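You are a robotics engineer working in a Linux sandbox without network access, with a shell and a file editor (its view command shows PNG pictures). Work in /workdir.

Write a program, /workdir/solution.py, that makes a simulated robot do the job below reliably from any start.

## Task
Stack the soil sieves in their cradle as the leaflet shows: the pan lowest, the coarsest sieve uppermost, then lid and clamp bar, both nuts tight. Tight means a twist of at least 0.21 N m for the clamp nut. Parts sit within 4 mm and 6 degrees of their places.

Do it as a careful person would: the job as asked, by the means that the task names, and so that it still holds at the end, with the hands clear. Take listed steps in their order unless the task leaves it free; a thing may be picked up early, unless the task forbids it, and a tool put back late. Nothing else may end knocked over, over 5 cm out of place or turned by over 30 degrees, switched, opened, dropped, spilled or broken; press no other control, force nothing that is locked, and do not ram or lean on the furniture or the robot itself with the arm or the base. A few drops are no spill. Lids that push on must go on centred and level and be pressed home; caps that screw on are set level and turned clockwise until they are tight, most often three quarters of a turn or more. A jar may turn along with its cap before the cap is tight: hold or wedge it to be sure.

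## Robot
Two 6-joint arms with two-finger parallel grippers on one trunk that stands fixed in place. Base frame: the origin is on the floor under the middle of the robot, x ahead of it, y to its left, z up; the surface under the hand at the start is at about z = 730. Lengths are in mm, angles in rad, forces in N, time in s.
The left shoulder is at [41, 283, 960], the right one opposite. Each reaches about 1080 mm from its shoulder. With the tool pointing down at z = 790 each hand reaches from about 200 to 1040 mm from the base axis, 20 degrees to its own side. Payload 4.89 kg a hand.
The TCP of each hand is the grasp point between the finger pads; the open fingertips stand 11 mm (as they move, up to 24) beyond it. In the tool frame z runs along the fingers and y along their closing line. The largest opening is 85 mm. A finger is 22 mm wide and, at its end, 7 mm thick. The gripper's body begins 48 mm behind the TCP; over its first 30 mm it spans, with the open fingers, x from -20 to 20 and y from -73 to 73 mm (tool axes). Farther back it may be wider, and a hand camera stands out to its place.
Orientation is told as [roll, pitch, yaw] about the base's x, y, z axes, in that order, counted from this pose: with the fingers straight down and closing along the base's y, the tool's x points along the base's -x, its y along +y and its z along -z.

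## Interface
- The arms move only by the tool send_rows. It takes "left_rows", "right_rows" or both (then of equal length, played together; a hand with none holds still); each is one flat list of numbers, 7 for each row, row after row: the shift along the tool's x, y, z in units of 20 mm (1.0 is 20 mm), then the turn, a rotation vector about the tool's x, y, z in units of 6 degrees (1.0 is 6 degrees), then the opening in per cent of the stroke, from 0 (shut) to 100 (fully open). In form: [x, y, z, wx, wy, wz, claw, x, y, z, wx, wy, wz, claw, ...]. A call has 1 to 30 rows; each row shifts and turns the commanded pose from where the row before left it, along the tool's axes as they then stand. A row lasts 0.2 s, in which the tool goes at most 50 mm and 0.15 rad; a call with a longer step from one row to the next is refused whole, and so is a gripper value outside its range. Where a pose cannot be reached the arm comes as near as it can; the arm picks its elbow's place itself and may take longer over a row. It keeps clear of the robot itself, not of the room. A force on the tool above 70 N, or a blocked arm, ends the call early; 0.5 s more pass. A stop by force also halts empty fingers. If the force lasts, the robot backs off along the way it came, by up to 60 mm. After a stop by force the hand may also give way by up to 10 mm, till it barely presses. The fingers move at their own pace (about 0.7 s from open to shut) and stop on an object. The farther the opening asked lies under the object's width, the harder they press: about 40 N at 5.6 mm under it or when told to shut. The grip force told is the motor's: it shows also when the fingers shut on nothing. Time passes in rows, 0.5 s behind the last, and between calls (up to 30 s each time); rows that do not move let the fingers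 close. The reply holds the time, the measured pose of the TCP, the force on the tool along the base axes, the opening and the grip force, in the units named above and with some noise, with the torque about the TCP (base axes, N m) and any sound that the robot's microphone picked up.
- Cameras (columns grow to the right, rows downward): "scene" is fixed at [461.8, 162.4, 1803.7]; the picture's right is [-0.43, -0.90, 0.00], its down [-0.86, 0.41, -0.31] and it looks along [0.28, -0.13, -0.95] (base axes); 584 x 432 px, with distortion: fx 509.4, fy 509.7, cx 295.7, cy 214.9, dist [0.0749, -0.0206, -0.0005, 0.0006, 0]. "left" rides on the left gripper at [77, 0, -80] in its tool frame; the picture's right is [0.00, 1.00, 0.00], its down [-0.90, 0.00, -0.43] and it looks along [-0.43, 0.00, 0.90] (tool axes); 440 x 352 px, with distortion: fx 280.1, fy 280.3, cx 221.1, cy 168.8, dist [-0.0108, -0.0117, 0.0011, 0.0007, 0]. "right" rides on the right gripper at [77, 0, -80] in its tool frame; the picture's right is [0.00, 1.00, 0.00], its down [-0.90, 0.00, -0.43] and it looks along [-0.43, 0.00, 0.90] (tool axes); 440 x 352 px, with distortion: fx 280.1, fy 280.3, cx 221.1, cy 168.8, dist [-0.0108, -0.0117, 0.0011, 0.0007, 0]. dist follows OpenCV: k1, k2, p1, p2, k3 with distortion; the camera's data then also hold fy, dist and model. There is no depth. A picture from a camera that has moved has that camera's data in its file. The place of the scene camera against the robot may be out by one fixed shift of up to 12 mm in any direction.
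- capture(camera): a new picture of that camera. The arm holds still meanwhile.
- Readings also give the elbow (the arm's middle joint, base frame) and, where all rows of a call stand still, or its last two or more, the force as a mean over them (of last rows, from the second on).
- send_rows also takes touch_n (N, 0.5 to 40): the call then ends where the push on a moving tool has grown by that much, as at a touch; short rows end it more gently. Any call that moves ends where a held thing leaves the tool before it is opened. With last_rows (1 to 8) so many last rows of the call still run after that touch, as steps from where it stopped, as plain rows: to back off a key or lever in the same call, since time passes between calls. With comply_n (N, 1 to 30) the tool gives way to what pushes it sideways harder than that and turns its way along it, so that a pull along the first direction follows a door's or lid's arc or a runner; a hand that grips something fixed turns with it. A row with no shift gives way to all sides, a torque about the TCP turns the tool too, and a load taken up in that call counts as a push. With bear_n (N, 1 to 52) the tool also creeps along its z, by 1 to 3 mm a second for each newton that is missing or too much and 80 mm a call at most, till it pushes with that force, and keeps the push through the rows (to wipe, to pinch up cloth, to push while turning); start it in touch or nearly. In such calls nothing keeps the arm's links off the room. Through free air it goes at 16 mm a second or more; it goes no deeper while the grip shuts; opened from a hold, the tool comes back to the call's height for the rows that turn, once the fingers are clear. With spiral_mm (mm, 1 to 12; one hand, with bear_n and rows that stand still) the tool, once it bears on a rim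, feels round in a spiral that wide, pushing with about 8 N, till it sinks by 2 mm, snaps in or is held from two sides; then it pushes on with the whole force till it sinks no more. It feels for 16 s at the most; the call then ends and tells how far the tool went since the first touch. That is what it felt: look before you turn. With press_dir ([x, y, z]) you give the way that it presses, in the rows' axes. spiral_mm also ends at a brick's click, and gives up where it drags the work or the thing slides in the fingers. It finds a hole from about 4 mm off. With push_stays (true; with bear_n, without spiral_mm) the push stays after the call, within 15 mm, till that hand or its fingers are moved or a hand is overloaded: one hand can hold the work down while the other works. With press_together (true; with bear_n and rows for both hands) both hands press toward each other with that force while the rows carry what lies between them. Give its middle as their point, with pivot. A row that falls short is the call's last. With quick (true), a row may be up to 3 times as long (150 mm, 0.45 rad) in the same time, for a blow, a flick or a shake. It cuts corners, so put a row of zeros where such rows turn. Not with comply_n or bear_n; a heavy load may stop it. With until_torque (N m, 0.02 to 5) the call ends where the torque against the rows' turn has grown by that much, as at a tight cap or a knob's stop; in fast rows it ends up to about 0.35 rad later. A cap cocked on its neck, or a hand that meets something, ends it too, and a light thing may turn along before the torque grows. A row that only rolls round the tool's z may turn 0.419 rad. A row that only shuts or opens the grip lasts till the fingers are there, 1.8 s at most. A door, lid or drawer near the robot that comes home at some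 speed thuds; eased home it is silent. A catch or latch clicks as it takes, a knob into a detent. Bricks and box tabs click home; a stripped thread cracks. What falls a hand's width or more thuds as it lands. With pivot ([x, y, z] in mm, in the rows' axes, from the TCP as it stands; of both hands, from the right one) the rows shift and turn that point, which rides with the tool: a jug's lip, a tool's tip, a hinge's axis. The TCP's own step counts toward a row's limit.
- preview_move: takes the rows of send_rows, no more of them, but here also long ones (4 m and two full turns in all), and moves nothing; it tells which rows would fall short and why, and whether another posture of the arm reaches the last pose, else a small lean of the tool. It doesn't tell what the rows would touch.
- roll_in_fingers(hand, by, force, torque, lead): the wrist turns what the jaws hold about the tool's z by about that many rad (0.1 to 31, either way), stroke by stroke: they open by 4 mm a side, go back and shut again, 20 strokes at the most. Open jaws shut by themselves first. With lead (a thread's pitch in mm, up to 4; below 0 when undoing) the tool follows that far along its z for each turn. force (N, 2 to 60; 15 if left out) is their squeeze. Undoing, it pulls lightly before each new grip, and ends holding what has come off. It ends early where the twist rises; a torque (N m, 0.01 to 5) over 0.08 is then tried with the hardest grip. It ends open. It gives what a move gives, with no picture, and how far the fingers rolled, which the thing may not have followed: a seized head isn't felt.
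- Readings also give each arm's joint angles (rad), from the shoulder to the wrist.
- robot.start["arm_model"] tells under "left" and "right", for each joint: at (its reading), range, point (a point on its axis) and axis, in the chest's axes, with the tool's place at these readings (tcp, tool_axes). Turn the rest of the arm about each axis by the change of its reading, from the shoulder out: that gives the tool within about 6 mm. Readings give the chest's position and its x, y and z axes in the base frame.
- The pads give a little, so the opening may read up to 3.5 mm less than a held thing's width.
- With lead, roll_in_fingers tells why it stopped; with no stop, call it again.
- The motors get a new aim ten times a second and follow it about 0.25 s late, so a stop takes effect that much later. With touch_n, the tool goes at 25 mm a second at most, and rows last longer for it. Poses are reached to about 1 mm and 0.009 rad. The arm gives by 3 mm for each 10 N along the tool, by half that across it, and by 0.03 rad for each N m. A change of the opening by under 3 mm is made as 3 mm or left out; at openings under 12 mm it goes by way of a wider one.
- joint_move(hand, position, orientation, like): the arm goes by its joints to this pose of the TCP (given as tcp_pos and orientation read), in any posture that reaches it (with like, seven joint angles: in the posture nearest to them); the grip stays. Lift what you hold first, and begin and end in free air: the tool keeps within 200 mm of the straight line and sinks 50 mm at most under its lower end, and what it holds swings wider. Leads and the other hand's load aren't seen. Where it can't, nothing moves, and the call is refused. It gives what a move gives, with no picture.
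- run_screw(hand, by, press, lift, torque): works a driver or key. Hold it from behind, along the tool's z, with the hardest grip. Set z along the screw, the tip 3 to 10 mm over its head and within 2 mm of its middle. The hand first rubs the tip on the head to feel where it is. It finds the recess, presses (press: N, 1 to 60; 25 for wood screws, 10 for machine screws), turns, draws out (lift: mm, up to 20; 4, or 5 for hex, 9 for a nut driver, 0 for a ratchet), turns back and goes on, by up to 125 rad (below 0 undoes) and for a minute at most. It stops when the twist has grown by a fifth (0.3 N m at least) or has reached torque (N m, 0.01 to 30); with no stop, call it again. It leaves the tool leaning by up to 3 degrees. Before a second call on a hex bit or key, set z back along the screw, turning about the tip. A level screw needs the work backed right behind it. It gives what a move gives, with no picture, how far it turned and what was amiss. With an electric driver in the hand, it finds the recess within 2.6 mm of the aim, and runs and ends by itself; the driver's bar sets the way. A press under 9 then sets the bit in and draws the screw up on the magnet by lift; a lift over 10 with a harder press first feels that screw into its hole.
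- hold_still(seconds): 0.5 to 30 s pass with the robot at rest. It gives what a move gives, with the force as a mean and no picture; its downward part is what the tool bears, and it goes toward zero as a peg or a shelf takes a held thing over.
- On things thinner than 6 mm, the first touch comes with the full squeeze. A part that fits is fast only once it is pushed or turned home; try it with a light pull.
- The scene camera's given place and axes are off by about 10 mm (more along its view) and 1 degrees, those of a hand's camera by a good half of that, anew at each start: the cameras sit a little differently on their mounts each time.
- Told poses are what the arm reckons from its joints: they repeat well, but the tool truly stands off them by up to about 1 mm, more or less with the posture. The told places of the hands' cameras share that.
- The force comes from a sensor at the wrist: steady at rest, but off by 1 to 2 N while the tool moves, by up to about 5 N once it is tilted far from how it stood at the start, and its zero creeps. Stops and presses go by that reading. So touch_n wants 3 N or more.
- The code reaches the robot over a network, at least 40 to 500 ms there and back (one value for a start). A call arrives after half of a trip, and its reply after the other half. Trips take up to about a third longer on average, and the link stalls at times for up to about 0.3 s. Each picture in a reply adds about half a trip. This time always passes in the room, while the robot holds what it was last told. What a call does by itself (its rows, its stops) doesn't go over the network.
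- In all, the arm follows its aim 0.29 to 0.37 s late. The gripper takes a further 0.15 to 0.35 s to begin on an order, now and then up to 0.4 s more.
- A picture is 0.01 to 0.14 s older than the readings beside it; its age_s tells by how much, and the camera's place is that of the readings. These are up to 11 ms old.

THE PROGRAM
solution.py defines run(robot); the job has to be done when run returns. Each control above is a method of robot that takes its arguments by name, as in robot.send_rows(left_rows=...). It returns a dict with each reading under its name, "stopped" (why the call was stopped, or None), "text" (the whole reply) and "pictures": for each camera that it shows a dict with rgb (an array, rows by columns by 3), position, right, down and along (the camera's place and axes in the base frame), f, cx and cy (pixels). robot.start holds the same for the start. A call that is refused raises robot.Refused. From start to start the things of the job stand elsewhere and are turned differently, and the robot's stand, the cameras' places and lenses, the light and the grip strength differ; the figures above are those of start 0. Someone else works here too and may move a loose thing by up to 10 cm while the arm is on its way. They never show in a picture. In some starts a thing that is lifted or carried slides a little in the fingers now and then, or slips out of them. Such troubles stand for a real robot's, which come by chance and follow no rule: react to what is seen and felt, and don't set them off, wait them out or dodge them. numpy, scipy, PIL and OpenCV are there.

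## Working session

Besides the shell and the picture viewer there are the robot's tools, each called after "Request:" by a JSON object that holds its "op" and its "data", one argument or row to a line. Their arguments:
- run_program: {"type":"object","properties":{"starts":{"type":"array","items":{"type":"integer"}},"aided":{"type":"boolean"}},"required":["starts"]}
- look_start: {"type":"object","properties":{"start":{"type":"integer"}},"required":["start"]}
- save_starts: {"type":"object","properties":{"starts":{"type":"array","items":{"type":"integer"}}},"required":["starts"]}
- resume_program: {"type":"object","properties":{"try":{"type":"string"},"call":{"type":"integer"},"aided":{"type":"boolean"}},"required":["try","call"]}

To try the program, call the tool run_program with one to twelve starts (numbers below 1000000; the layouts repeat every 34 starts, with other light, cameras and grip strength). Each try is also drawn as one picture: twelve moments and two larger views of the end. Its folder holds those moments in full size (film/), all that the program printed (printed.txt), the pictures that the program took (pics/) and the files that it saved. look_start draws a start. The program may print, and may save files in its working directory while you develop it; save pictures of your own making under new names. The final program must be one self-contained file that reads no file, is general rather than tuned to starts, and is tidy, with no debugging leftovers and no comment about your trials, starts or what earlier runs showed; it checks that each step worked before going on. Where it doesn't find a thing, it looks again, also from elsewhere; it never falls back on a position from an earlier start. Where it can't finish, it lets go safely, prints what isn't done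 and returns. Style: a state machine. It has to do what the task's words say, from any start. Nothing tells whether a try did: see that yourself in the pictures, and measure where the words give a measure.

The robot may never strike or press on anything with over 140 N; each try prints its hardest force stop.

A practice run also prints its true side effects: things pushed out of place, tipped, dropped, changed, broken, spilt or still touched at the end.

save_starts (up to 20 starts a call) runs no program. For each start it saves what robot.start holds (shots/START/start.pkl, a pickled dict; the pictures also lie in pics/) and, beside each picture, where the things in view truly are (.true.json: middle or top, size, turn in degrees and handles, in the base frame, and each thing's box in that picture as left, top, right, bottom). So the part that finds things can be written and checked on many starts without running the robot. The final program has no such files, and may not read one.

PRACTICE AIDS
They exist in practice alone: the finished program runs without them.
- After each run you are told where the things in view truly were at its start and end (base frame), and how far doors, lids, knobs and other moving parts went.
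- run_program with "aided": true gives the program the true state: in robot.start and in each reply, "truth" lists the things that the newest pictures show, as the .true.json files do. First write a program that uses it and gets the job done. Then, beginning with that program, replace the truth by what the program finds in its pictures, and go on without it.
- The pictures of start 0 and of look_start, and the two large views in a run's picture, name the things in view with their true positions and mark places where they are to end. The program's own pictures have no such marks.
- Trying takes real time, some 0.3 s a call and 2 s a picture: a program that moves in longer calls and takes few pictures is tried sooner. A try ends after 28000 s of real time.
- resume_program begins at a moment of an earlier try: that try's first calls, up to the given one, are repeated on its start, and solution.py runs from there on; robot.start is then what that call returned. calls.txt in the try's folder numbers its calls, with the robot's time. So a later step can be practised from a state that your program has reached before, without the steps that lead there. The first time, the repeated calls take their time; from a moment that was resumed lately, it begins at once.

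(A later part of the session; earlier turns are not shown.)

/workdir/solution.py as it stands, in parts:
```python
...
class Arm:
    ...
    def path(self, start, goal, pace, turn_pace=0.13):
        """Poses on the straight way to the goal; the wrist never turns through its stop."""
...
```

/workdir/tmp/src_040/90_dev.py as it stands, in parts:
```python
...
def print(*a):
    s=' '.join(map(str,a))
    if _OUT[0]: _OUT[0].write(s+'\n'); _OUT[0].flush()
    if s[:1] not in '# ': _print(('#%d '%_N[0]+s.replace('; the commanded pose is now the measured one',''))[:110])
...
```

View /workdir/runs/040_start59/film.png

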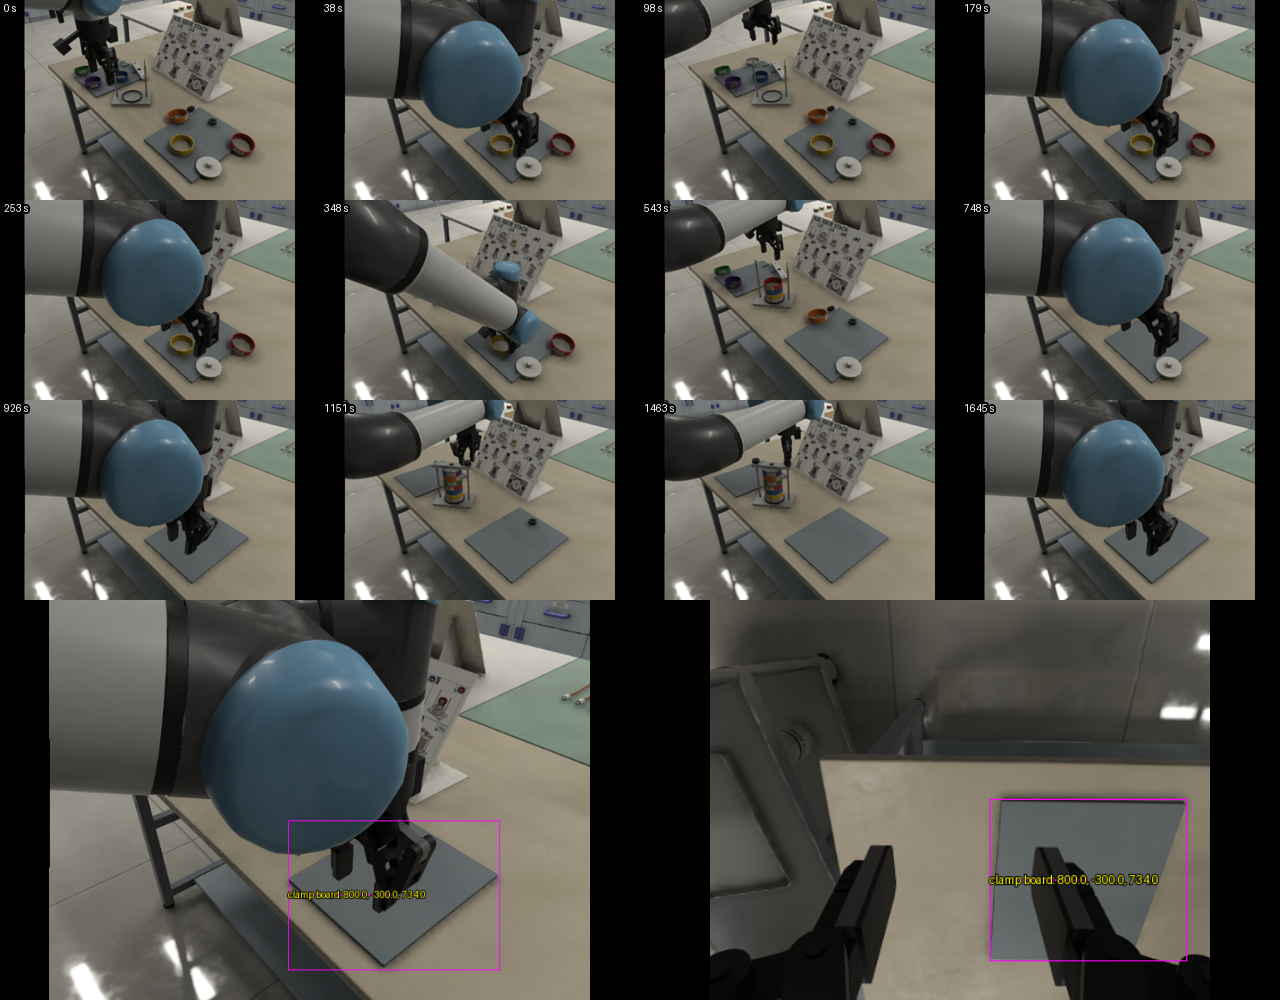

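View /workdir/runs/040_start62/film.png

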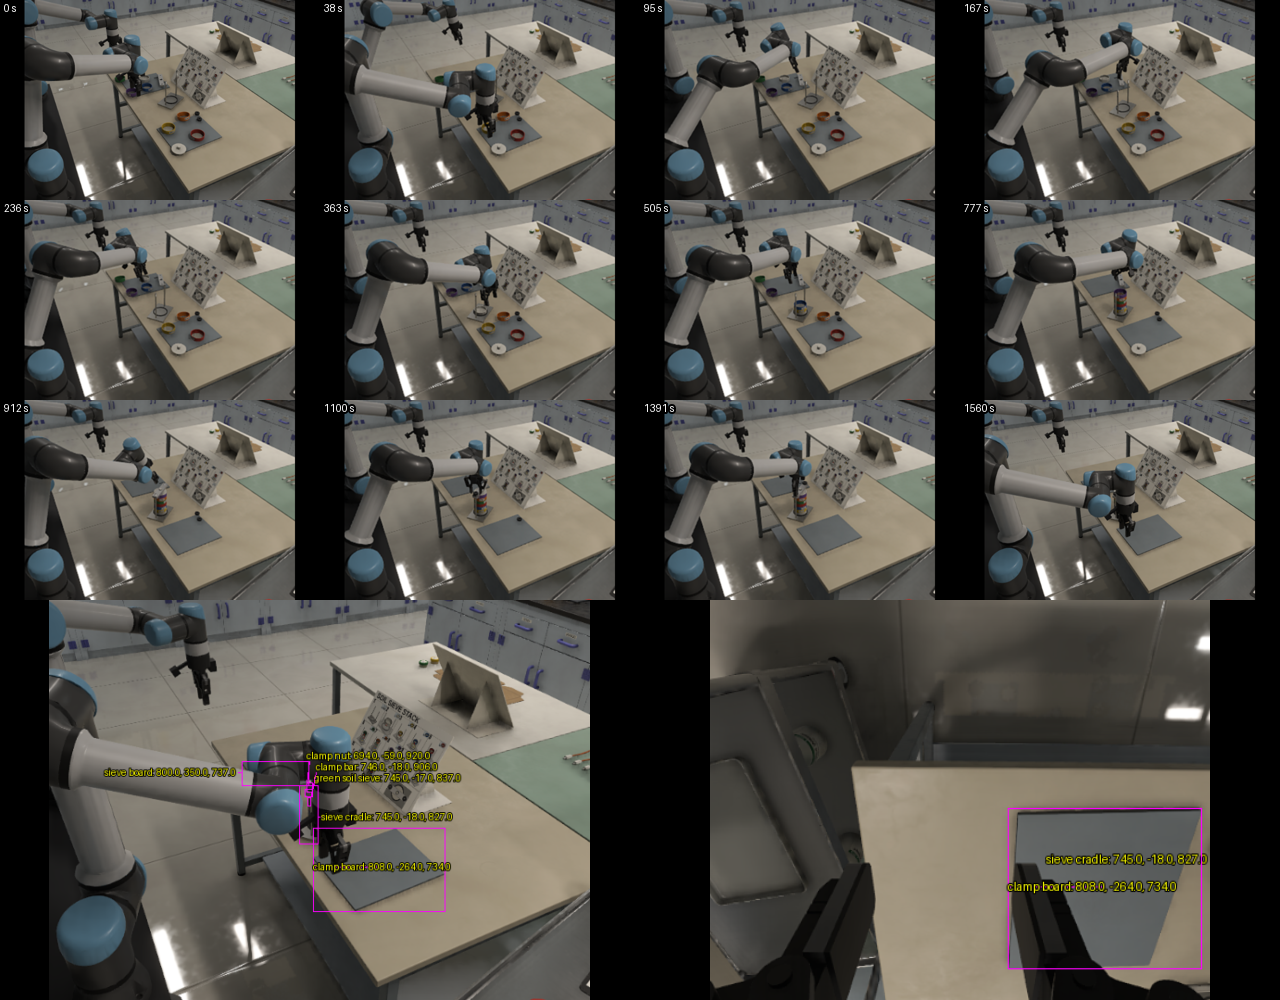

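```bash
cd /workdir; cat solution.py | sed -n 1,700p
```

```text
"""Stack the soil sieves in their cradle and clamp them down.

The job is run by a state machine (class Job).  Things are found in the hand
cameras' pictures and measured by fitting their outlines; every grip and every
set-down is checked by feel and by eye before the next step begins.
Lengths are in mm, angles in rad, forces in N; poses are 4 x 4 matrices.
"""
from collections import Counter
from dataclasses import dataclass, field
from enum import Enum, auto
from functools import cached_property, lru_cache
from itertools import product

import cv2
import numpy as np
from scipy.spatial.transform import Rotation

# ---------------------------------------------------------------- geometry

UP = np.array([0.0, 0.0, 1.0])
FINGERS_DOWN = np.diag([-1.0, 1.0, -1.0])


def unit(v):
    return v / np.maximum(np.linalg.norm(v, axis=-1, keepdims=True), 1e-12)


def turn(vector):
    return Rotation.from_rotvec(vector).as_matrix()


def turn_between(a, b):
    """Rotation vector that takes the axes a to the axes b, in their common frame."""
    return Rotation.from_matrix(b[:3, :3] @ a[:3, :3].T).as_rotvec()


def frame(position=(0, 0, 0), axes=np.eye(3)):
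    pose = np.eye(4)
    pose[:3, :3] = axes
    pose[:3, 3] = position
    return pose


def inverse(pose):
    return frame(-pose[:3, :3].T @ pose[:3, 3], pose[:3, :3].T)


def apply(pose, points):
    return np.asarray(points, float) @ pose[:3, :3].T + pose[:3, 3]


def moved(pose, shift=(0, 0, 0), rotation=(0, 0, 0)):
    """The pose shifted and turned about its own origin, along the base axes."""
    return frame(pose[:3, 3] + shift, turn(rotation) @ pose[:3, :3])


def lean(axis):
    """The shortest turn that takes the vertical to this axis."""
    side = np.cross(UP, axis)
    return turn(unit(side) * np.arctan2(np.linalg.norm(side), axis[2]))


def tilt_of(pose):
    return float(np.arccos(np.clip(pose[2, 2], -1, 1)))


def yaw_of(pose):
    level = lean(pose[:3, 2]).T @ pose[:3, :3]
    return float(np.arctan2(level[1, 0], level[0, 0]))


def wrap(angle, period=2 * np.pi):
    return (angle + period / 2) % period - period / 2


def compass(angle):
    return np.stack([np.cos(angle), np.sin(angle), np.zeros_like(angle, float)], -1)


def apart(a, b):
    """Level distance between two poses."""
    return float(np.linalg.norm(a[:2, 3] - b[:2, 3]))


def tool_pose(position, yaw, axis=UP):
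    """Tool pose with the fingers pointing against the axis."""
    return frame(position, lean(axis) @ turn(UP * yaw) @ FINGERS_DOWN)


def backed(pose, distance):
    """The tool pose drawn back along the fingers."""
    return pose @ frame(UP * -distance)


def tool_yaw(pose):
    return yaw_of(pose @ frame(axes=FINGERS_DOWN))


# ------------------------------------------------------------------ shapes

# What a surface looks like, and which of two neighbouring surfaces is the lighter one.
PIT, DARK, DIM, SHADE, PALE, PAINT, MESH, SCREEN, NOTHING = range(9)
LIGHTER = np.sign(np.subtract.outer(*[np.minimum(np.arange(9), SHADE)] * 2))
LIGHTER[PALE, SHADE], LIGHTER[SHADE, PALE] = 1, -1


@dataclass
class Prism:
    """An upright solid: round (radius) or oblong (half), with round holes (x, y, r)."""
    stuff: int
    low: float
    high: float
    radius: float = 0.0
    half: tuple = ()
    at: tuple = (0.0, 0.0)
    holes: tuple = ()

    def entry(self, eye, rays):
        """How far each ray goes till it enters the solid."""
        def slab(k, a, b):
            step = np.where(np.abs(rays[:, k]) < 1e-9, 1e-9, rays[:, k])
            first, second = (a - eye[k]) / step, (b - eye[k]) / step
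            return np.minimum(first, second), np.maximum(first, second)

        def disc(x, y, radius):
            offset = eye[:2] - (x, y)
            a = np.maximum(rays[:, 0] ** 2 + rays[:, 1] ** 2, 1e-12)
            b = rays[:, :2] @ offset
            square = b * b - a * (offset @ offset - radius ** 2)
            root = np.sqrt(np.maximum(square, 0))
            return np.where(square > 0, (-b - root) / a, np.inf), (-b + root) / a

        spans = [slab(2, self.low, self.high)]
        if self.half:
            spans += [slab(k, self.at[k] - self.half[k], self.at[k] + self.half[k]) for k in (0, 1)]
        else:
            spans.append(disc(*self.at, self.radius))
        near = np.maximum(np.max([s[0] for s in spans], axis=0), 0)
        far = np.min([s[1] for s in spans], axis=0)
        for hole in self.holes:
            enter, leave = disc(*hole)
            near = np.where((near > enter) & (near < leave), leave, near)
        return np.where(near < far, near, np.inf)

    def distance(self, points):
        """Distance of points from the solid, holes not counted; below zero inside."""
        level = points[:, :2] - self.at
        if self.half:
            outside = np.abs(level) - self.half
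        else:
            outside = np.linalg.norm(level, axis=1, keepdims=True) - self.radius
        height = np.maximum(self.low - points[:, 2], points[:, 2] - self.high)
        outside = np.column_stack([outside, height])
        return np.linalg.norm(np.maximum(outside, 0), axis=1) + np.minimum(outside.max(axis=1), 0)


class Shape:
    """Solids, and sample points on the edges that a picture may show of them."""

    def __init__(self, solids, circles=(), lines=(), walls=(), face=0.0, size=0.0):
        self.solids, self.height = solids, max(solid.high for solid in solids)
        self.face, self.size, self.round = face, size, not lines
        self.walls = walls
        points, tangents = [], []
        for x, y, radius, z in circles:
            angles = np.linspace(0, 2 * np.pi, int(20 + 1.6 * radius), endpoint=False)
            points.append((x, y, z) + radius * compass(angles))
            tangents.append(compass(angles + np.pi / 2))
        for a, b in lines:
            a, b = np.array(a, float), np.array(b, float)
            count = int(3 + np.linalg.norm(b - a) / 5)
            points.append(a + np.linspace(0.06, 0.94, count)[:, None] * (b - a))
            tangents.append(np.tile(unit(b - a), (count, 1)))
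        self.points = np.vstack(points or [np.empty((0, 3))])
        self.tangents = np.vstack(tangents or [np.empty((0, 3))])
        self.on_top = np.abs(self.points[:, 2] - face) < 3.1

    @cached_property
    def skin(self):
        """Points all over the solids' rims and walls, for keeping clear of them."""
        points = []
        for solid in self.solids:
            if solid.half:
                x, y = (np.linspace(-h, h, int(2 + h / 4)) for h in solid.half)
                rim = np.array([(a, b, 0) for a in x for b in y if a in (x[0], x[-1]) or b in (y[0], y[-1])])
            else:
                rim = solid.radius * compass(np.linspace(0, 2 * np.pi, int(4 + 0.8 * solid.radius), endpoint=False))
            heights = np.linspace(solid.high, solid.low, int(1.7 + (solid.high - solid.low) / 12))
            points += [rim + (*solid.at, z) for z in heights]
        return np.vstack(points)

    def edges(self, eye):
        """Edge points and their tangents, with the round walls' outlines as seen from the eye."""
        points, tangents = [self.points], [self.tangents]
        for x, y, radius, low, high in self.walls:
            offset = eye[:2] - (x, y)
            spread = np.arccos(min(radius / max(np.linalg.norm(offset), 1e-9), 1))
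            heights = np.linspace(low, high, int(2 + (high - low) / 6))
            for side in (-spread, spread):
                foot = (x, y, 0) + radius * compass(np.arctan2(offset[1], offset[0]) + side)
                points.append(foot + heights[:, None] * UP)
                tangents.append(np.tile(UP, (len(heights), 1)))
        return np.vstack(points), np.vstack(tangents)


@dataclass(eq=False)
class Body:
    """A shape at a pose; match is the share of its edges that the last pictures bore out."""
    shape: Shape
    pose: np.ndarray
    name: str = ""
    match: float = 0.0

    def at(self, pose):
        return Body(self.shape, pose, self.name, self.match)

    @property
    def skin(self):
        return apply(self.pose, self.shape.skin)

    @property
    def face(self):
        """The middle of its top face."""
        return apply(self.pose, UP * self.shape.face)

    @property
    def middle(self):
        return apply(self.pose, UP * self.shape.height / 2)

    def turned_over(self):
        """The same thing in the same place, described with its other side as its top."""
        pose = self.pose @ frame(UP * self.shape.height, turn((np.pi, 0, 0)))
        return Body(TWINS[self.shape], pose, self.name, self.match)

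    def distance(self, points):
        local = apply(inverse(self.pose), points)
        return np.min([solid.distance(local) for solid in self.shape.solids], axis=0)


def distance_from(bodies, points):
    return np.min([body.distance(points) for body in bodies], axis=0)


def first_hit(bodies, eye, rays):
    """Distance and stuff of what each ray meets first."""
    depth = np.full(len(rays), np.inf)
    stuff = np.full(len(rays), NOTHING)
    for body in bodies:
        local_eye, local_rays = apply(inverse(body.pose), eye), rays @ body.pose[:3, :3]
        for solid in body.shape.solids:
            entry = solid.entry(local_eye, local_rays)
            stuff[entry < depth] = solid.stuff
            depth = np.minimum(depth, entry)
    return depth, stuff


def oblong(half_x, half_y, z):
    corners = [(sx * half_x, sy * half_y, z) for sx, sy in ((1, 1), (-1, 1), (-1, -1), (1, -1))]
    return list(zip(corners, corners[1:] + corners[:1]))


@lru_cache(maxsize=None)
def fingers_shape(opening):
    """The fingers and their links in the tool frame, a little oversize."""
    tip, inner, outer = finger_reach(opening), 0.39 * opening, opening / 2 + 35
    solids = []
    for side in (-1, 1):
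        solids += [Prism(SCREEN, tip - 40, tip + 1, half=(12.5, 5.5), at=(0, side * (opening / 2 + 4))),
                   Prism(SCREEN, tip - 40, tip - 8, half=(11, 5), at=(0, side * (opening / 2 + 11))),
                   Prism(SCREEN, tip - 80, tip - 32, half=(21, (outer - inner) / 2),
                         at=(0, side * (outer + inner) / 2))]
    return Shape(solids)


def finger_reach(opening):
    """How far the fingertips stand beyond the TCP; they swing on links of 57 mm."""
    return float(np.sqrt(57.2 ** 2 - (opening / 2 - 5) ** 2) - 32.2)


PALM = Shape([Prism(SCREEN, -80, -48, half=(21, 74)), Prism(SCREEN, -200, -58, 45),
              Prism(SCREEN, -112, -60, half=(33, 22), at=(70, 0)),
              Prism(SCREEN, -125, -74, half=(17, 20), at=(-47, 0))])

POST_X, POST_RADIUS, POST_TOP, PLATE_TOP = 66.0, 4.0, 195.0, 12.0
POSTS = ((-POST_X, 0.0), (POST_X, 0.0))
SKIRT = 6.0
BAR_HOLES = ((-POST_X, 0, 5.0), (0, 0, 10.6), (POST_X, 0, 5.0))

CRADLE = Shape(
    [Prism(PALE, 2, PLATE_TOP, half=(85, 55)), Prism(DARK, PLATE_TOP, 17.7, 45.9, holes=((0, 0, 41),))]
    + [Prism(PALE, PLATE_TOP, POST_TOP, POST_RADIUS, at=at) for at in POSTS],
    circles=[(0, 0, 45.9, 17.7), (0, 0, 45.9, PLATE_TOP), (0, 0, 40.4, 17.7), (0, 0, 41.7, PLATE_TOP)]
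    + [(*at, 2.9, POST_TOP) for at in POSTS],
    lines=oblong(84.1, 53.8, PLATE_TOP),
    walls=[(*at, 3.85, 20, 190) for at in POSTS], face=15, size=100)
PAN = Shape(
    [Prism(SHADE, 0, 21.9, 40, holes=((0, 0, 37),)), Prism(PALE, 21.9, 22, 40, holes=((0, 0, 37),)),
     Prism(PALE, 0, 3.5, 38)],
    circles=[(0, 0, 40, 21.9), (0, 0, 40, 0), (0, 0, 37.1, 21.1), (0, 0, 37.1, 3.5)],
    walls=[(0, 0, 40, 2, 20)], face=22, size=40)
SIEVE = Shape(
    [Prism(PAINT, SKIRT, 28, 39.8, holes=((0, 0, 37),)), Prism(PAINT, 2, 7, 36.5, holes=((0, 0, 33.7),)),
     Prism(PAINT, SKIRT, 7, 38, holes=((0, 0, 33.7),)), Prism(MESH, 2, 2.4, 34), Prism(PAINT, 0, 2, 34.7)],
    circles=[(0, 0, 39.8, 27.9), (0, 0, 39.8, SKIRT), (0, 0, 37, 27), (0, 0, 33.7, 2.4), (0, 0, 34.7, 0)],
    walls=[(0, 0, 39.9, 8, 26)], face=28, size=40)
LID = Shape(
    [Prism(PALE, SKIRT, 11, 39.7), Prism(PALE, 0, SKIRT, 35), Prism(PALE, 11, 27, 9), Prism(PALE, 27, 29, 7)],
    circles=[(0, 0, 39.7, 10.9), (0, 0, 39.7, SKIRT), (0, 0, 9, 11), (0, 0, 9, 27), (0, 0, 7, 29)],
    walls=[(0, 0, 9, 13, 26)], face=11, size=40)
BAR = Shape(
    [Prism(PALE, 0, 12, half=(82, 17), holes=BAR_HOLES)],
    circles=[(*hole, 12) for hole in BAR_HOLES],
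    lines=oblong(82.1, 17.1, 12) + oblong(82, 17, 0), face=12, size=82)
NUT = Shape(
    [Prism(DARK, 5.8, 15.9, 15), Prism(DIM, 15.9, 16, 15), Prism(PIT, 16, 16.1, 4.6), Prism(DARK, 0, 5.8, 9)],
    circles=[(0, 0, 14.7, 15.9), (0, 0, 15.1, 5.8), (0, 0, 4.6, 15.4), (0, 0, 9, 0)],
    walls=[(0, 0, 15.1, 8, 14), (0, 0, 9, 1, 5)], face=16, size=15)

# The round parts as they look when they have fallen on their heads.
UPTURNED = {
    PAN: Shape([Prism(SHADE, 0, 21.9, 40), Prism(PALE, 21.9, 22, 40)],
               circles=[(0, 0, 40, 21.9), (0, 0, 40, 0)], walls=[(0, 0, 40, 2, 20)], face=22, size=40),
    SIEVE: Shape([Prism(PAINT, 0, 22, 39.8), Prism(PAINT, 22, 28, 35.7, holes=((0, 0, 33.5),)),
                  Prism(MESH, 22, 25.8, 34.5)],
                 circles=[(0, 0, 39.8, 22), (0, 0, 39.8, 0), (0, 0, 35.7, 27.6), (0, 0, 33.5, 28), (0, 0, 33.5, 25.8)],
                 walls=[(0, 0, 39.9, 2, 20)], face=25, size=40),
    LID: Shape([Prism(PALE, 18, 23, 39.7), Prism(PALE, 23, 29, 35), Prism(PALE, 0, 18, 9)],
               circles=[(0, 0, 39.7, 18), (0, 0, 39.7, 23), (0, 0, 35, 29)], face=26, size=40),
    NUT: Shape([Prism(DARK, 0, 10.1, 15), Prism(DIM, 10.1, 10.2, 15), Prism(DARK, 10.2, 15.9, 9),
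                Prism(DIM, 15.9, 16, 9), Prism(PIT, 16, 16.1, 4.6)],
               circles=[(0, 0, 15, 10.1), (0, 0, 14.7, 0), (0, 0, 9, 15.9), (0, 0, 9, 10.3), (0, 0, 4.6, 15.6)],
               walls=[(0, 0, 15.1, 2, 8), (0, 0, 9, 11, 15)], face=13, size=15)}
UPRIGHT = {upturned: shape for shape, upturned in UPTURNED.items()}
TWINS = {**UPTURNED, **UPRIGHT}


def shape_of(name):
    return {"cradle": CRADLE, "pan": PAN, "lid": LID, "bar": BAR, "nut": NUT}.get(name, SIEVE)


# --------------------------------------------------------------- pictures

CHROMA = np.array([[0.707, -0.707, 0.0], [0.408, 0.408, -0.816]])
HUES = {"yellow sieve": 75, "blue sieve": -112, "red sieve": 33,
        "green sieve": 154, "orange sieve": 50, "purple sieve": -65}
MOUNT_ERROR = (5, 5, 5, 0.012, 0.012, 0.012)
SWAY_ERROR = (0.15, 0.15, 0.15, 0.0004, 0.0004, 0.0004)


@dataclass
class Camera:
    """What is learnt about a hand camera: the error of its mount and its colour cast."""
    mount: np.ndarray = field(default_factory=frame)
    cast: np.ndarray = field(default_factory=lambda: np.ones(3))


class View:
    """A hand camera's picture."""

    def __init__(self, picture, camera, tool, opening):
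        axes = np.column_stack([picture[k] for k in ("right", "down", "along")])
        self.told = frame(picture["position"], Rotation.from_matrix(axes).as_matrix())
        self.camera, self.opening = camera, opening
        self.sway = np.eye(4)
        self.screens = [Body(fingers_shape(opening), tool)]
< truncated lines 366-424 >
...rst_hit([body], eye, casts))
        cover, behind = (a.reshape(3, -1) for a in first_hit([*others, *view.screens], eye, casts))
        stuff = np.where(cover < depth, np.where(np.isin(behind, (SHADE, PALE)), NOTHING, behind), stuff)
        seen = view.shows(pixels) & (depth[1] > distance - 2.5) & np.all(cover > distance - 1, axis=0)
        seen &= np.all(stuff != SCREEN, axis=0) & (np.abs(np.sum(tangents * rays, axis=1)) < 0.97)
        seen &= (stuff[0] != stuff[2]) | (stuff[0] == PALE)
        grazing = np.abs(depth[[0, 2]] - distance).min(axis=0) > 6 * grain[:, 0]
        seen &= ~grazing | (np.arange(len(seen)) >= len(body.shape.points))

        self.view, self.count = view, int(seen.sum())
        self.points, self.across, self.pixels = points[seen], across[seen], pixels[seen]
        self.normals, self.scale = normals[seen], 1 / grain[seen, 0]
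        self.offsets = np.arange(-reach, reach + 0.01, self.STEP)
        self.strength = np.zeros((self.count, len(self.offsets)))
        if self.count:
            self.strength = self.contrast(along[seen], stuff[0, seen], stuff[2, seen], HUES.get(body.name))

    def contrast(self, along, before, after, hue):
        """Edge strength across each edge point, counting only steps of the right kind."""
        steps = np.arange(-2, len(self.offsets) + 2) * self.STEP + self.offsets[0]
        line = self.pixels[:, None] + steps[None, :, None] * self.normals[:, None]
        colours = sum(self.view.sample(line + k * along[:, None]) for k in (-1.2, 0, 1.2)) / 3
        change = (colours[:, 4:] + colours[:, 3:-1] - colours[:, 1:-3] - colours[:, :-4]) / 2
        level = colours.mean(axis=(1, 2))[:, None] + 30
        strength = np.linalg.norm(change, axis=2) / level
        strength[LIGHTER[after, before][:, None] * change.sum(axis=2) < 0] = 0
        if hue is None:
            return strength
        richer = ((after == PAINT).astype(int) - (before == PAINT))[:, None]
        cast = self.view.camera.cast
        gain = richer * (change * cast.mean() / cast @ (compass(np.radians(hue))[:2] @ CHROMA)) / level
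        return np.where(richer == 0, strength, np.maximum(2 * gain, 0))

    def matches(self, spread):
        """For each point the offset of the likeliest edge, and how plain that edge is."""
        left, mid, right = self.strength[:, :-2], self.strength[:, 1:-1], self.strength[:, 2:]
        liking = np.sqrt(mid) * (mid >= left) * (mid > right)
        liking = liking * np.exp(-0.5 * (self.offsets[1:-1] / spread) ** 2)
        rows, best = np.arange(self.count), liking.argmax(axis=1)
        a, b, c = left[rows, best], mid[rows, best], right[rows, best]
        fine = np.clip(0.5 * (a - c) / np.minimum(a - 2 * b + c, -1e-9), -0.5, 0.5)
        plain = np.clip((b - 0.025) / 0.09, 0, 1) * (liking[rows, best] > 0)
        return self.offsets[1:-1][best] + fine * self.STEP, plain

    def agreement(self):
        offsets, plain = self.matches(1.5)
        return float(np.sum(plain * np.exp(-0.5 * (offsets / 0.9) ** 2)))


def rate(body, views, others=()):
    """The share of the body's visible edges that the pictures bear out."""
    outlines = [Outline(view, body, others, 3) for view in views]
    return sum(o.agreement() for o in outlines) / max(sum(o.count for o in outlines), 30 * len(views))


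def evidence(body, views, others=()):
    """How much the pictures speak for the body: its edges that are there, against those that are not."""
    outlines = [Outline(view, body, others, 3) for view in views]
    return sum(outline.agreement() - 0.35 * outline.count for outline in outlines)


def fit(body, views, freedom, others=(), reaches=(6, 4, 3, 2, 2), calibrate=False, axes=np.eye(3)):
    """The body moved so that its edges lie on those in the pictures.

    freedom holds the expected errors of its place (3) and turn (3) along the given axes.  With
    calibrate, the camera's mount is fitted too, and so is a slight sway of each view.
    """
    start, pose = body.pose, body.pose
    spreads = np.array(freedom, float)
    if calibrate:
        spreads = np.r_[spreads, MOUNT_ERROR, np.tile(SWAY_ERROR, len(views))]
    for reach in reaches:
        rows, misses, weights = [], [], []
        for k, view in enumerate(views):
            outline = Outline(view, body.at(pose), others, reach + 1)
            offsets, plain = outline.matches(reach * 0.7)
            world, across = apply(pose, outline.points), outline.across
            row = np.zeros((outline.count, len(spreads)))
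            row[:, :6] = np.hstack([across @ axes, np.cross(world - pose[:3, 3], across) @ axes])
            if calibrate:
                own = view.pose[:3, :3]
                row[:, 6:12] = -np.hstack([across @ own, np.cross(world - view.eye, across) @ own])
                row[:, 12 + 6 * k:18 + 6 * k] = row[:, 6:12]
            rows.append(row * outline.scale[:, None])
            misses.append(offsets)
            weights.append(plain)
        rows, misses, weights = np.vstack(rows), np.concatenate(misses), np.concatenate(weights)
        drift = [(pose - start)[:3, 3] @ axes, turn_between(start, pose) @ axes]
        if calibrate:
            for error in [views[0].camera.mount] + [view.sway for view in views]:
                drift += [error[:3, 3], turn_between(np.eye(4), error)]
        step = np.zeros(len(spreads))
        for width in np.geomspace(reach * 0.7, 0.5, 5):
            trust = weights / (1 + ((misses - rows @ step) / width) ** 2) ** 2
            step = np.linalg.solve(rows.T @ (rows * trust[:, None]) + np.diag(spreads ** -2),
                                   rows.T @ (misses * trust) - np.concatenate(drift) / spreads ** 2)
        pose = moved(pose, axes @ step[:3], axes @ step[3:6])
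        if calibrate:
            changes = [frame(s[:3], turn(s[3:])) for s in step[6:].reshape(-1, 6)]
            views[0].camera.mount = views[0].camera.mount @ changes[0]
            for view, change in zip(views, changes[1:]):
                view.sway = view.sway @ change
    body = body.at(pose)
    body.match = rate(body, views, others)
    return body


# ----------------------------------------------------------------- finding

TABLE = 730.0
WORKTOP = ((520.0, 1090.0), (-720.0, 720.0))
TABLE_TINT = np.array([1.07, 1.005, 0.92])
LEAST_MATCH, LEAST_HELD_MATCH = 0.45, 0.33


def level_grid(xs, ys, height):
    return np.stack(np.meshgrid(xs, ys, [height], indexing="ij"), -1)[:, :, 0]


def colour_cast(views, table):
    """A camera's cast, from the bare table: the warmer of the light surfaces that it sees."""
    grid = level_grid(np.arange(640, 1000, 8.0), np.arange(-560, 560, 8.0), table)
    colours = np.vstack([view.sample(view.project(grid))[view.shows(view.project(grid))] for view in views])
    colours = colours[(colours.mean(axis=1) > 70) & (colours.max(axis=1) < 250)]
    warmth = colours[:, 0] / (colours[:, 2] + 1)
    low, high = np.percentile(warmth, [55, 85])
    return np.median(colours[(warmth >= low) & (warmth <= high)], axis=0) / TABLE_TINT


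def tone(body, views, stuff, others=()):
    """Lightness (the table's is 1), saturation and hue in degrees of the body's surfaces of that stuff."""
    steps = np.linspace(-1, 1, 41) * body.shape.size
    points = apply(body.pose, level_grid(steps, steps, 0.7 * body.shape.face).reshape(-1, 3))
    colours = [np.ones((1, 3))]
    for view in views:
        rays, pixels = unit(points - view.eye), view.project(points)
        depth, met = first_hit([body], view.eye, rays)
        free = (first_hit([*others, *view.screens], view.eye, rays)[0] > depth) & view.shows(pixels)
        colours.append(view.sample(pixels[None])[0][free & np.isin(met, stuff)] / view.camera.cast)
    colour = np.median(np.vstack(colours), axis=0)
    a, b = CHROMA @ colour / colour.mean()
    return colour.mean(), np.hypot(a, b), np.degrees(np.arctan2(b, a))


def name_of(body, views, others=()):
    """The name of the thing that has this shape and these colours; None if there is none."""
    shape = UPRIGHT.get(body.shape, body.shape)
    stuff = {SIEVE: [PAINT], NUT: [DARK, DIM], PAN: [SHADE]}.get(shape, [PALE])
    light, saturation, hue = tone(body, views, stuff, others)
    if shape is SIEVE:
        name = min(HUES, key=lambda name: abs(wrap(HUES[name] - hue, 360)))
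        return name if saturation > 0.2 and abs(wrap(HUES[name] - hue, 360)) < 30 else None
    if shape is NUT:
        side = tone(body, views, [DARK], others)[0]     # its top may gleam
        return "nut" if min(light, side) < 0.55 and saturation < 0.2 else None
    name = {CRADLE: "cradle", PAN: "pan", LID: "lid", BAR: "bar"}[shape]
    return name if light > 0.3 and saturation < 0.2 else None


class Plan:
    """A view redrawn as from straight above, as a field of edge directions."""

    CELL = 2.0

    def __init__(self, view, height, area=WORKTOP):
        self.view, self.height = view, height
        grid = level_grid(*(np.arange(*span, self.CELL) for span in area), height)
        pixels = view.project(grid)
        inside = view.shows(pixels, 2) & (np.linalg.norm(grid - view.eye, axis=2) < 1.6 * (view.eye[2] - height))
        window = np.ix_(*(shown | (shown.sum() < 4) for shown in (inside.any(axis=1), inside.any(axis=0))))
        self.grid = grid[window]
        picture = cv2.GaussianBlur(view.sample(pixels[window]), (0, 0), 0.5)
        gx, gy = (g / (picture.mean(axis=2, keepdims=True) + 30) for g in np.gradient(picture, axis=(0, 1)))
        edges = np.stack([np.sum(gx * gx - gy * gy, axis=2), np.sum(2 * gx * gy, axis=2)]) * inside[window]
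        self.edges = (edges / (np.hypot(*edges) + 0.04 ** 2)).astype(np.float32)

    def spot(self, shape, foot, count=5, least=0.2):
        """Upright poses, standing at about this height, where the shape's top face fits the edges best."""
        eye = self.view.eye
        scale = (eye[2] - self.height) / (eye[2] - foot - shape.face)
        top = shape.on_top
        half = int(shape.size * scale / self.CELL) + 8
        yaws = np.arange(1 if shape.round else 30) * np.pi / 30
        answers = []
        for yaw in yaws:
            cells = np.round(shape.points[top] @ turn(UP * yaw).T * scale / self.CELL).astype(int) + half
            along = 2 * (np.arctan2(shape.tangents[top, 1], shape.tangents[top, 0]) + yaw)
            answer = 0
            for edges, part in zip(self.edges, (-np.cos(along), -np.sin(along))):
                kernel = np.zeros((2 * half + 1, 2 * half + 1), np.float32)
                np.add.at(kernel, (cells[:, 0], cells[:, 1]), part / len(part))
                answer = answer + cv2.filter2D(edges, -1, cv2.GaussianBlur(kernel, (0, 0), 0.8),
                                               borderType=cv2.BORDER_CONSTANT)
            answers.append(answer)
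        best = np.max(answers, axis=0)
        peaks = np.argwhere((best >= cv2.dilate(best, np.ones((13, 13)))) & (best > least))
        peaks = sorted(map(tuple, peaks), key=lambda cell: -best[cell])[:count]
        return [frame(eye + (self.grid[cell] - eye) / scale - UP * shape.face,
                      turn(UP * yaws[np.argmax([answer[cell] for answer in answers])])) for cell in peaks]


def sightings(views, foot, shapes, area, others=()):
    """Named bodies of these shapes that single views suggest, the likeliest first."""
    found = []
    for view in views:
        plan = Plan(view, foot + 18, area)
        for shape in shapes:
            slant = 1e-3 if shape is CRADLE else 0.15
            for pose in plan.spot(shape, foot):
                body = fit(Body(shape, pose), [view], (8, 8, 3, slant, slant, 0.05), others, (5, 3, 2))
                body.name = name_of(body, [view], others)
                found += [body] if body.name else []
    return sorted(found, key=lambda body: -body.match)


def around(place, reach):
    return [(c - reach, c + reach) for c in place[:2]]


def overlap(a, b):
    """Whether two bodies claim the same place."""
    hulls = [cv2.convexHull(body.skin[:, :2].astype(np.float32)) for body in (a, b)]
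    common = cv2.intersectConvexConvex(*hulls)[0]
    return common > 0.3 * min(map(cv2.contourArea, hulls))


def identify(views, foot, names, known, area=WORKTOP):
    """Those of the named parts that the views show standing at about this height."""
    wanted, found = Counter(names), []
    for rank in ([SIEVE], [UPTURNED[SIEVE]], [BAR, PAN, LID], [NUT]):
        shapes = [shape for shape in rank if UPRIGHT.get(shape, shape) in map(shape_of, +wanted)]
        candidates = []
        for body in sightings(views, foot, shapes, area, known) if shapes else ():
            if wanted[body.name] and not any(overlap(body, b) for b in known + found):
                if not any(b.name == body.name and apart(b.pose, body.pose) < 20 for b in candidates):
                    candidates.append(body)
        guesses = []
        for body in candidates[:14]:
            showing = [view for view in views if view.shows(view.project(body.face), 12)]
            if showing:
                body = measure(body, showing, known + found, 6)
                lies = abs(body.skin[:, 2].min() - foot) < 14
                if body.match > LEAST_MATCH and lies and name_of(body, showing, known + found) == body.name:
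                    guesses.append((body.match - 0.1 * (len(showing) == 1), body))
        for _, body in sorted(guesses, key=lambda guess: -guess[0]):
            if wanted[body.name] and not any(overlap(body, b) for b in known + found):
                wanted[body.name] -= 1
                found.append(body)
    return found


def calibrate(cradle, views):
    """Fit the cradle and the mount of the camera that took these views; return the cradle."""
    camera, guesses = views[0].camera, []
    before = camera.mount
    for shift in [np.zeros(3), *(12 * np.eye(3)), *(-12 * np.eye(3))]:
        camera.mount = moved(before, shift)
        for view in views:
            view.sway = np.eye(4)
        body = fit(cradle, views, (10, 10, 6, 1e-3, 1e-3, 0.05), reaches=(16, 12, 9, 6, 4, 3, 2, 2), calibrate=True)
        guesses.append((body, camera.mount))
        if min(rate(body, [view]) for view in views) > 0.72:
            break
    body, camera.mount = max(guesses, key=lambda guess: guess[0].match)
    height = TABLE if abs(body.pose[2, 3] - TABLE) < 4 else body.pose[2, 3]
    level = frame((*body.pose[:2, 3], height), turn(UP * yaw_of(body.pose)))
    return fit(body.at(level), views, (5, 5, 0.01, 1e-5, 1e-5, 0.05), calibrate=True)


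def measure(body, views, others=(), reach=12):
    """The body fitted to the views, from whichever of several slants fits best."""
    shape = body.shape
    if shape is CRADLE:
        return fit(body, views, (8, 8, 1e-3, 1e-5, 1e-5, 0.05), others, (reach, 8, 6, 4, 3, 2, 2))
    freedom = (8, 8, 8, 0.2, 0.2, 0.1)
    middle = frame(UP * 0.75 * shape.face)
    slants = [np.zeros(3), *(compass(np.arange(6) * np.pi / 3) * (0.6 if shape in (NUT, UPTURNED[LID]) else 0.22))]
```

```bash
cd /workdir; python3 - <<'E'
import glob, os
from PIL import Image, ImageDraw
rows=[]
W,H=400,320
sheet=Image.new('RGB',(W*4,H*4))
for r,s in enumerate((59,60,62,64)):
    pics=sorted(glob.glob(f'runs/040_start{s}/pics/*.png'), key=lambda p:int(os.path.basename(p).split('_')[0]))[-4:]
    for c,p in enumerate(pics):
        im=Image.open(p).convert('RGB').resize((W,H))
        ImageDraw.Draw(im).text((4,4),f'{s} {os.path.basename(p)}',fill=(255,255,0))
        sheet.paste(im,(c*W,r*H))
sheet.save('tmp/a.png')
sheet=Image.new('RGB',(1600,1200))
for r,s in enumerate((59,60,62,64)):
    p=sorted(glob.glob(f'runs/040_start{s}/film/*.png'))[-2]
    im=Image.open(p).convert('RGB'); print(p, im.size)
    im=im.resize((800,600))
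    ImageDraw.Draw(im).text((4,4),f'{s} {os.path.basename(p)}',fill=(255,255,0))
    sheet.paste(im,((r%2)*800,(r//2)*600))
sheet.save('tmp/b.png')
E
for s in 33 58 59 60 61 62 63 64 65 66 67; do echo "$s: $(md5sum < runs/040_start$s/solution.py | cut -c1-8) $(tr '\n' '|' < runs/040_start$s/printed.txt)"; done; ls -ld --time-style=full-iso runs/039* runs/040* | awk '{print $6,$7,$9}'
```

```text
runs/040_start59/film/10_1463s.png (640, 400)
runs/040_start60/film/10_1365s.png (640, 400)
runs/040_start62/film/10_1391s.png (640, 400)
runs/040_start64/film/10_1465s.png (640, 400)
33: 7053f272 done: the sieves are stacked and clamped|
58: 7053f272 CARRY: stopped in row 4 (left hand): the held thing left the tool; the commanded pose is now the measured one|done: the sieves are stacked and clamped|
59: 7053f272 done: the sieves are stacked and clamped|
60: 7053f272 CARRY: stopped in row 7 (left hand): the held thing left the tool; the commanded pose is now the measured one|done: the sieves are stacked and clamped|
61: 7053f272 done: the sieves are stacked and clamped|
62: 7053f272 done: the sieves are stacked and clamped|
63: 7053f272 done: the sieves are stacked and clamped|
64: 7053f272 GRASP: a pose was not reached|done: the sieves are stacked and clamped|
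65: 7053f272 done: the sieves are stacked and clamped|
66: 7053f272 done: the sieves are stacked and clamped|
67: 7053f272 done: the sieves are stacked and clamped|
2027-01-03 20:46:42.911830519 runs/039_start2052
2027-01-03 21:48:14.155664749 runs/040_start33
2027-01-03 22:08:12.847610917 runs/040_start58
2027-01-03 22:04:26.095621100 runs/040_start59
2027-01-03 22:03:22.239623968 runs/040_start60
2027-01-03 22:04:04.451622072 runs/040_start61
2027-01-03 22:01:17.571629567 runs/040_start62
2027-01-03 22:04:56.439619738 runs/040_start63
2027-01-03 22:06:01.399616820 runs/040_start64
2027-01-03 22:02:55.359625175 runs/040_start65
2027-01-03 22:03:06.303624684 runs/040_start66
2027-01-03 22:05:16.915618818 runs/040_start67
```

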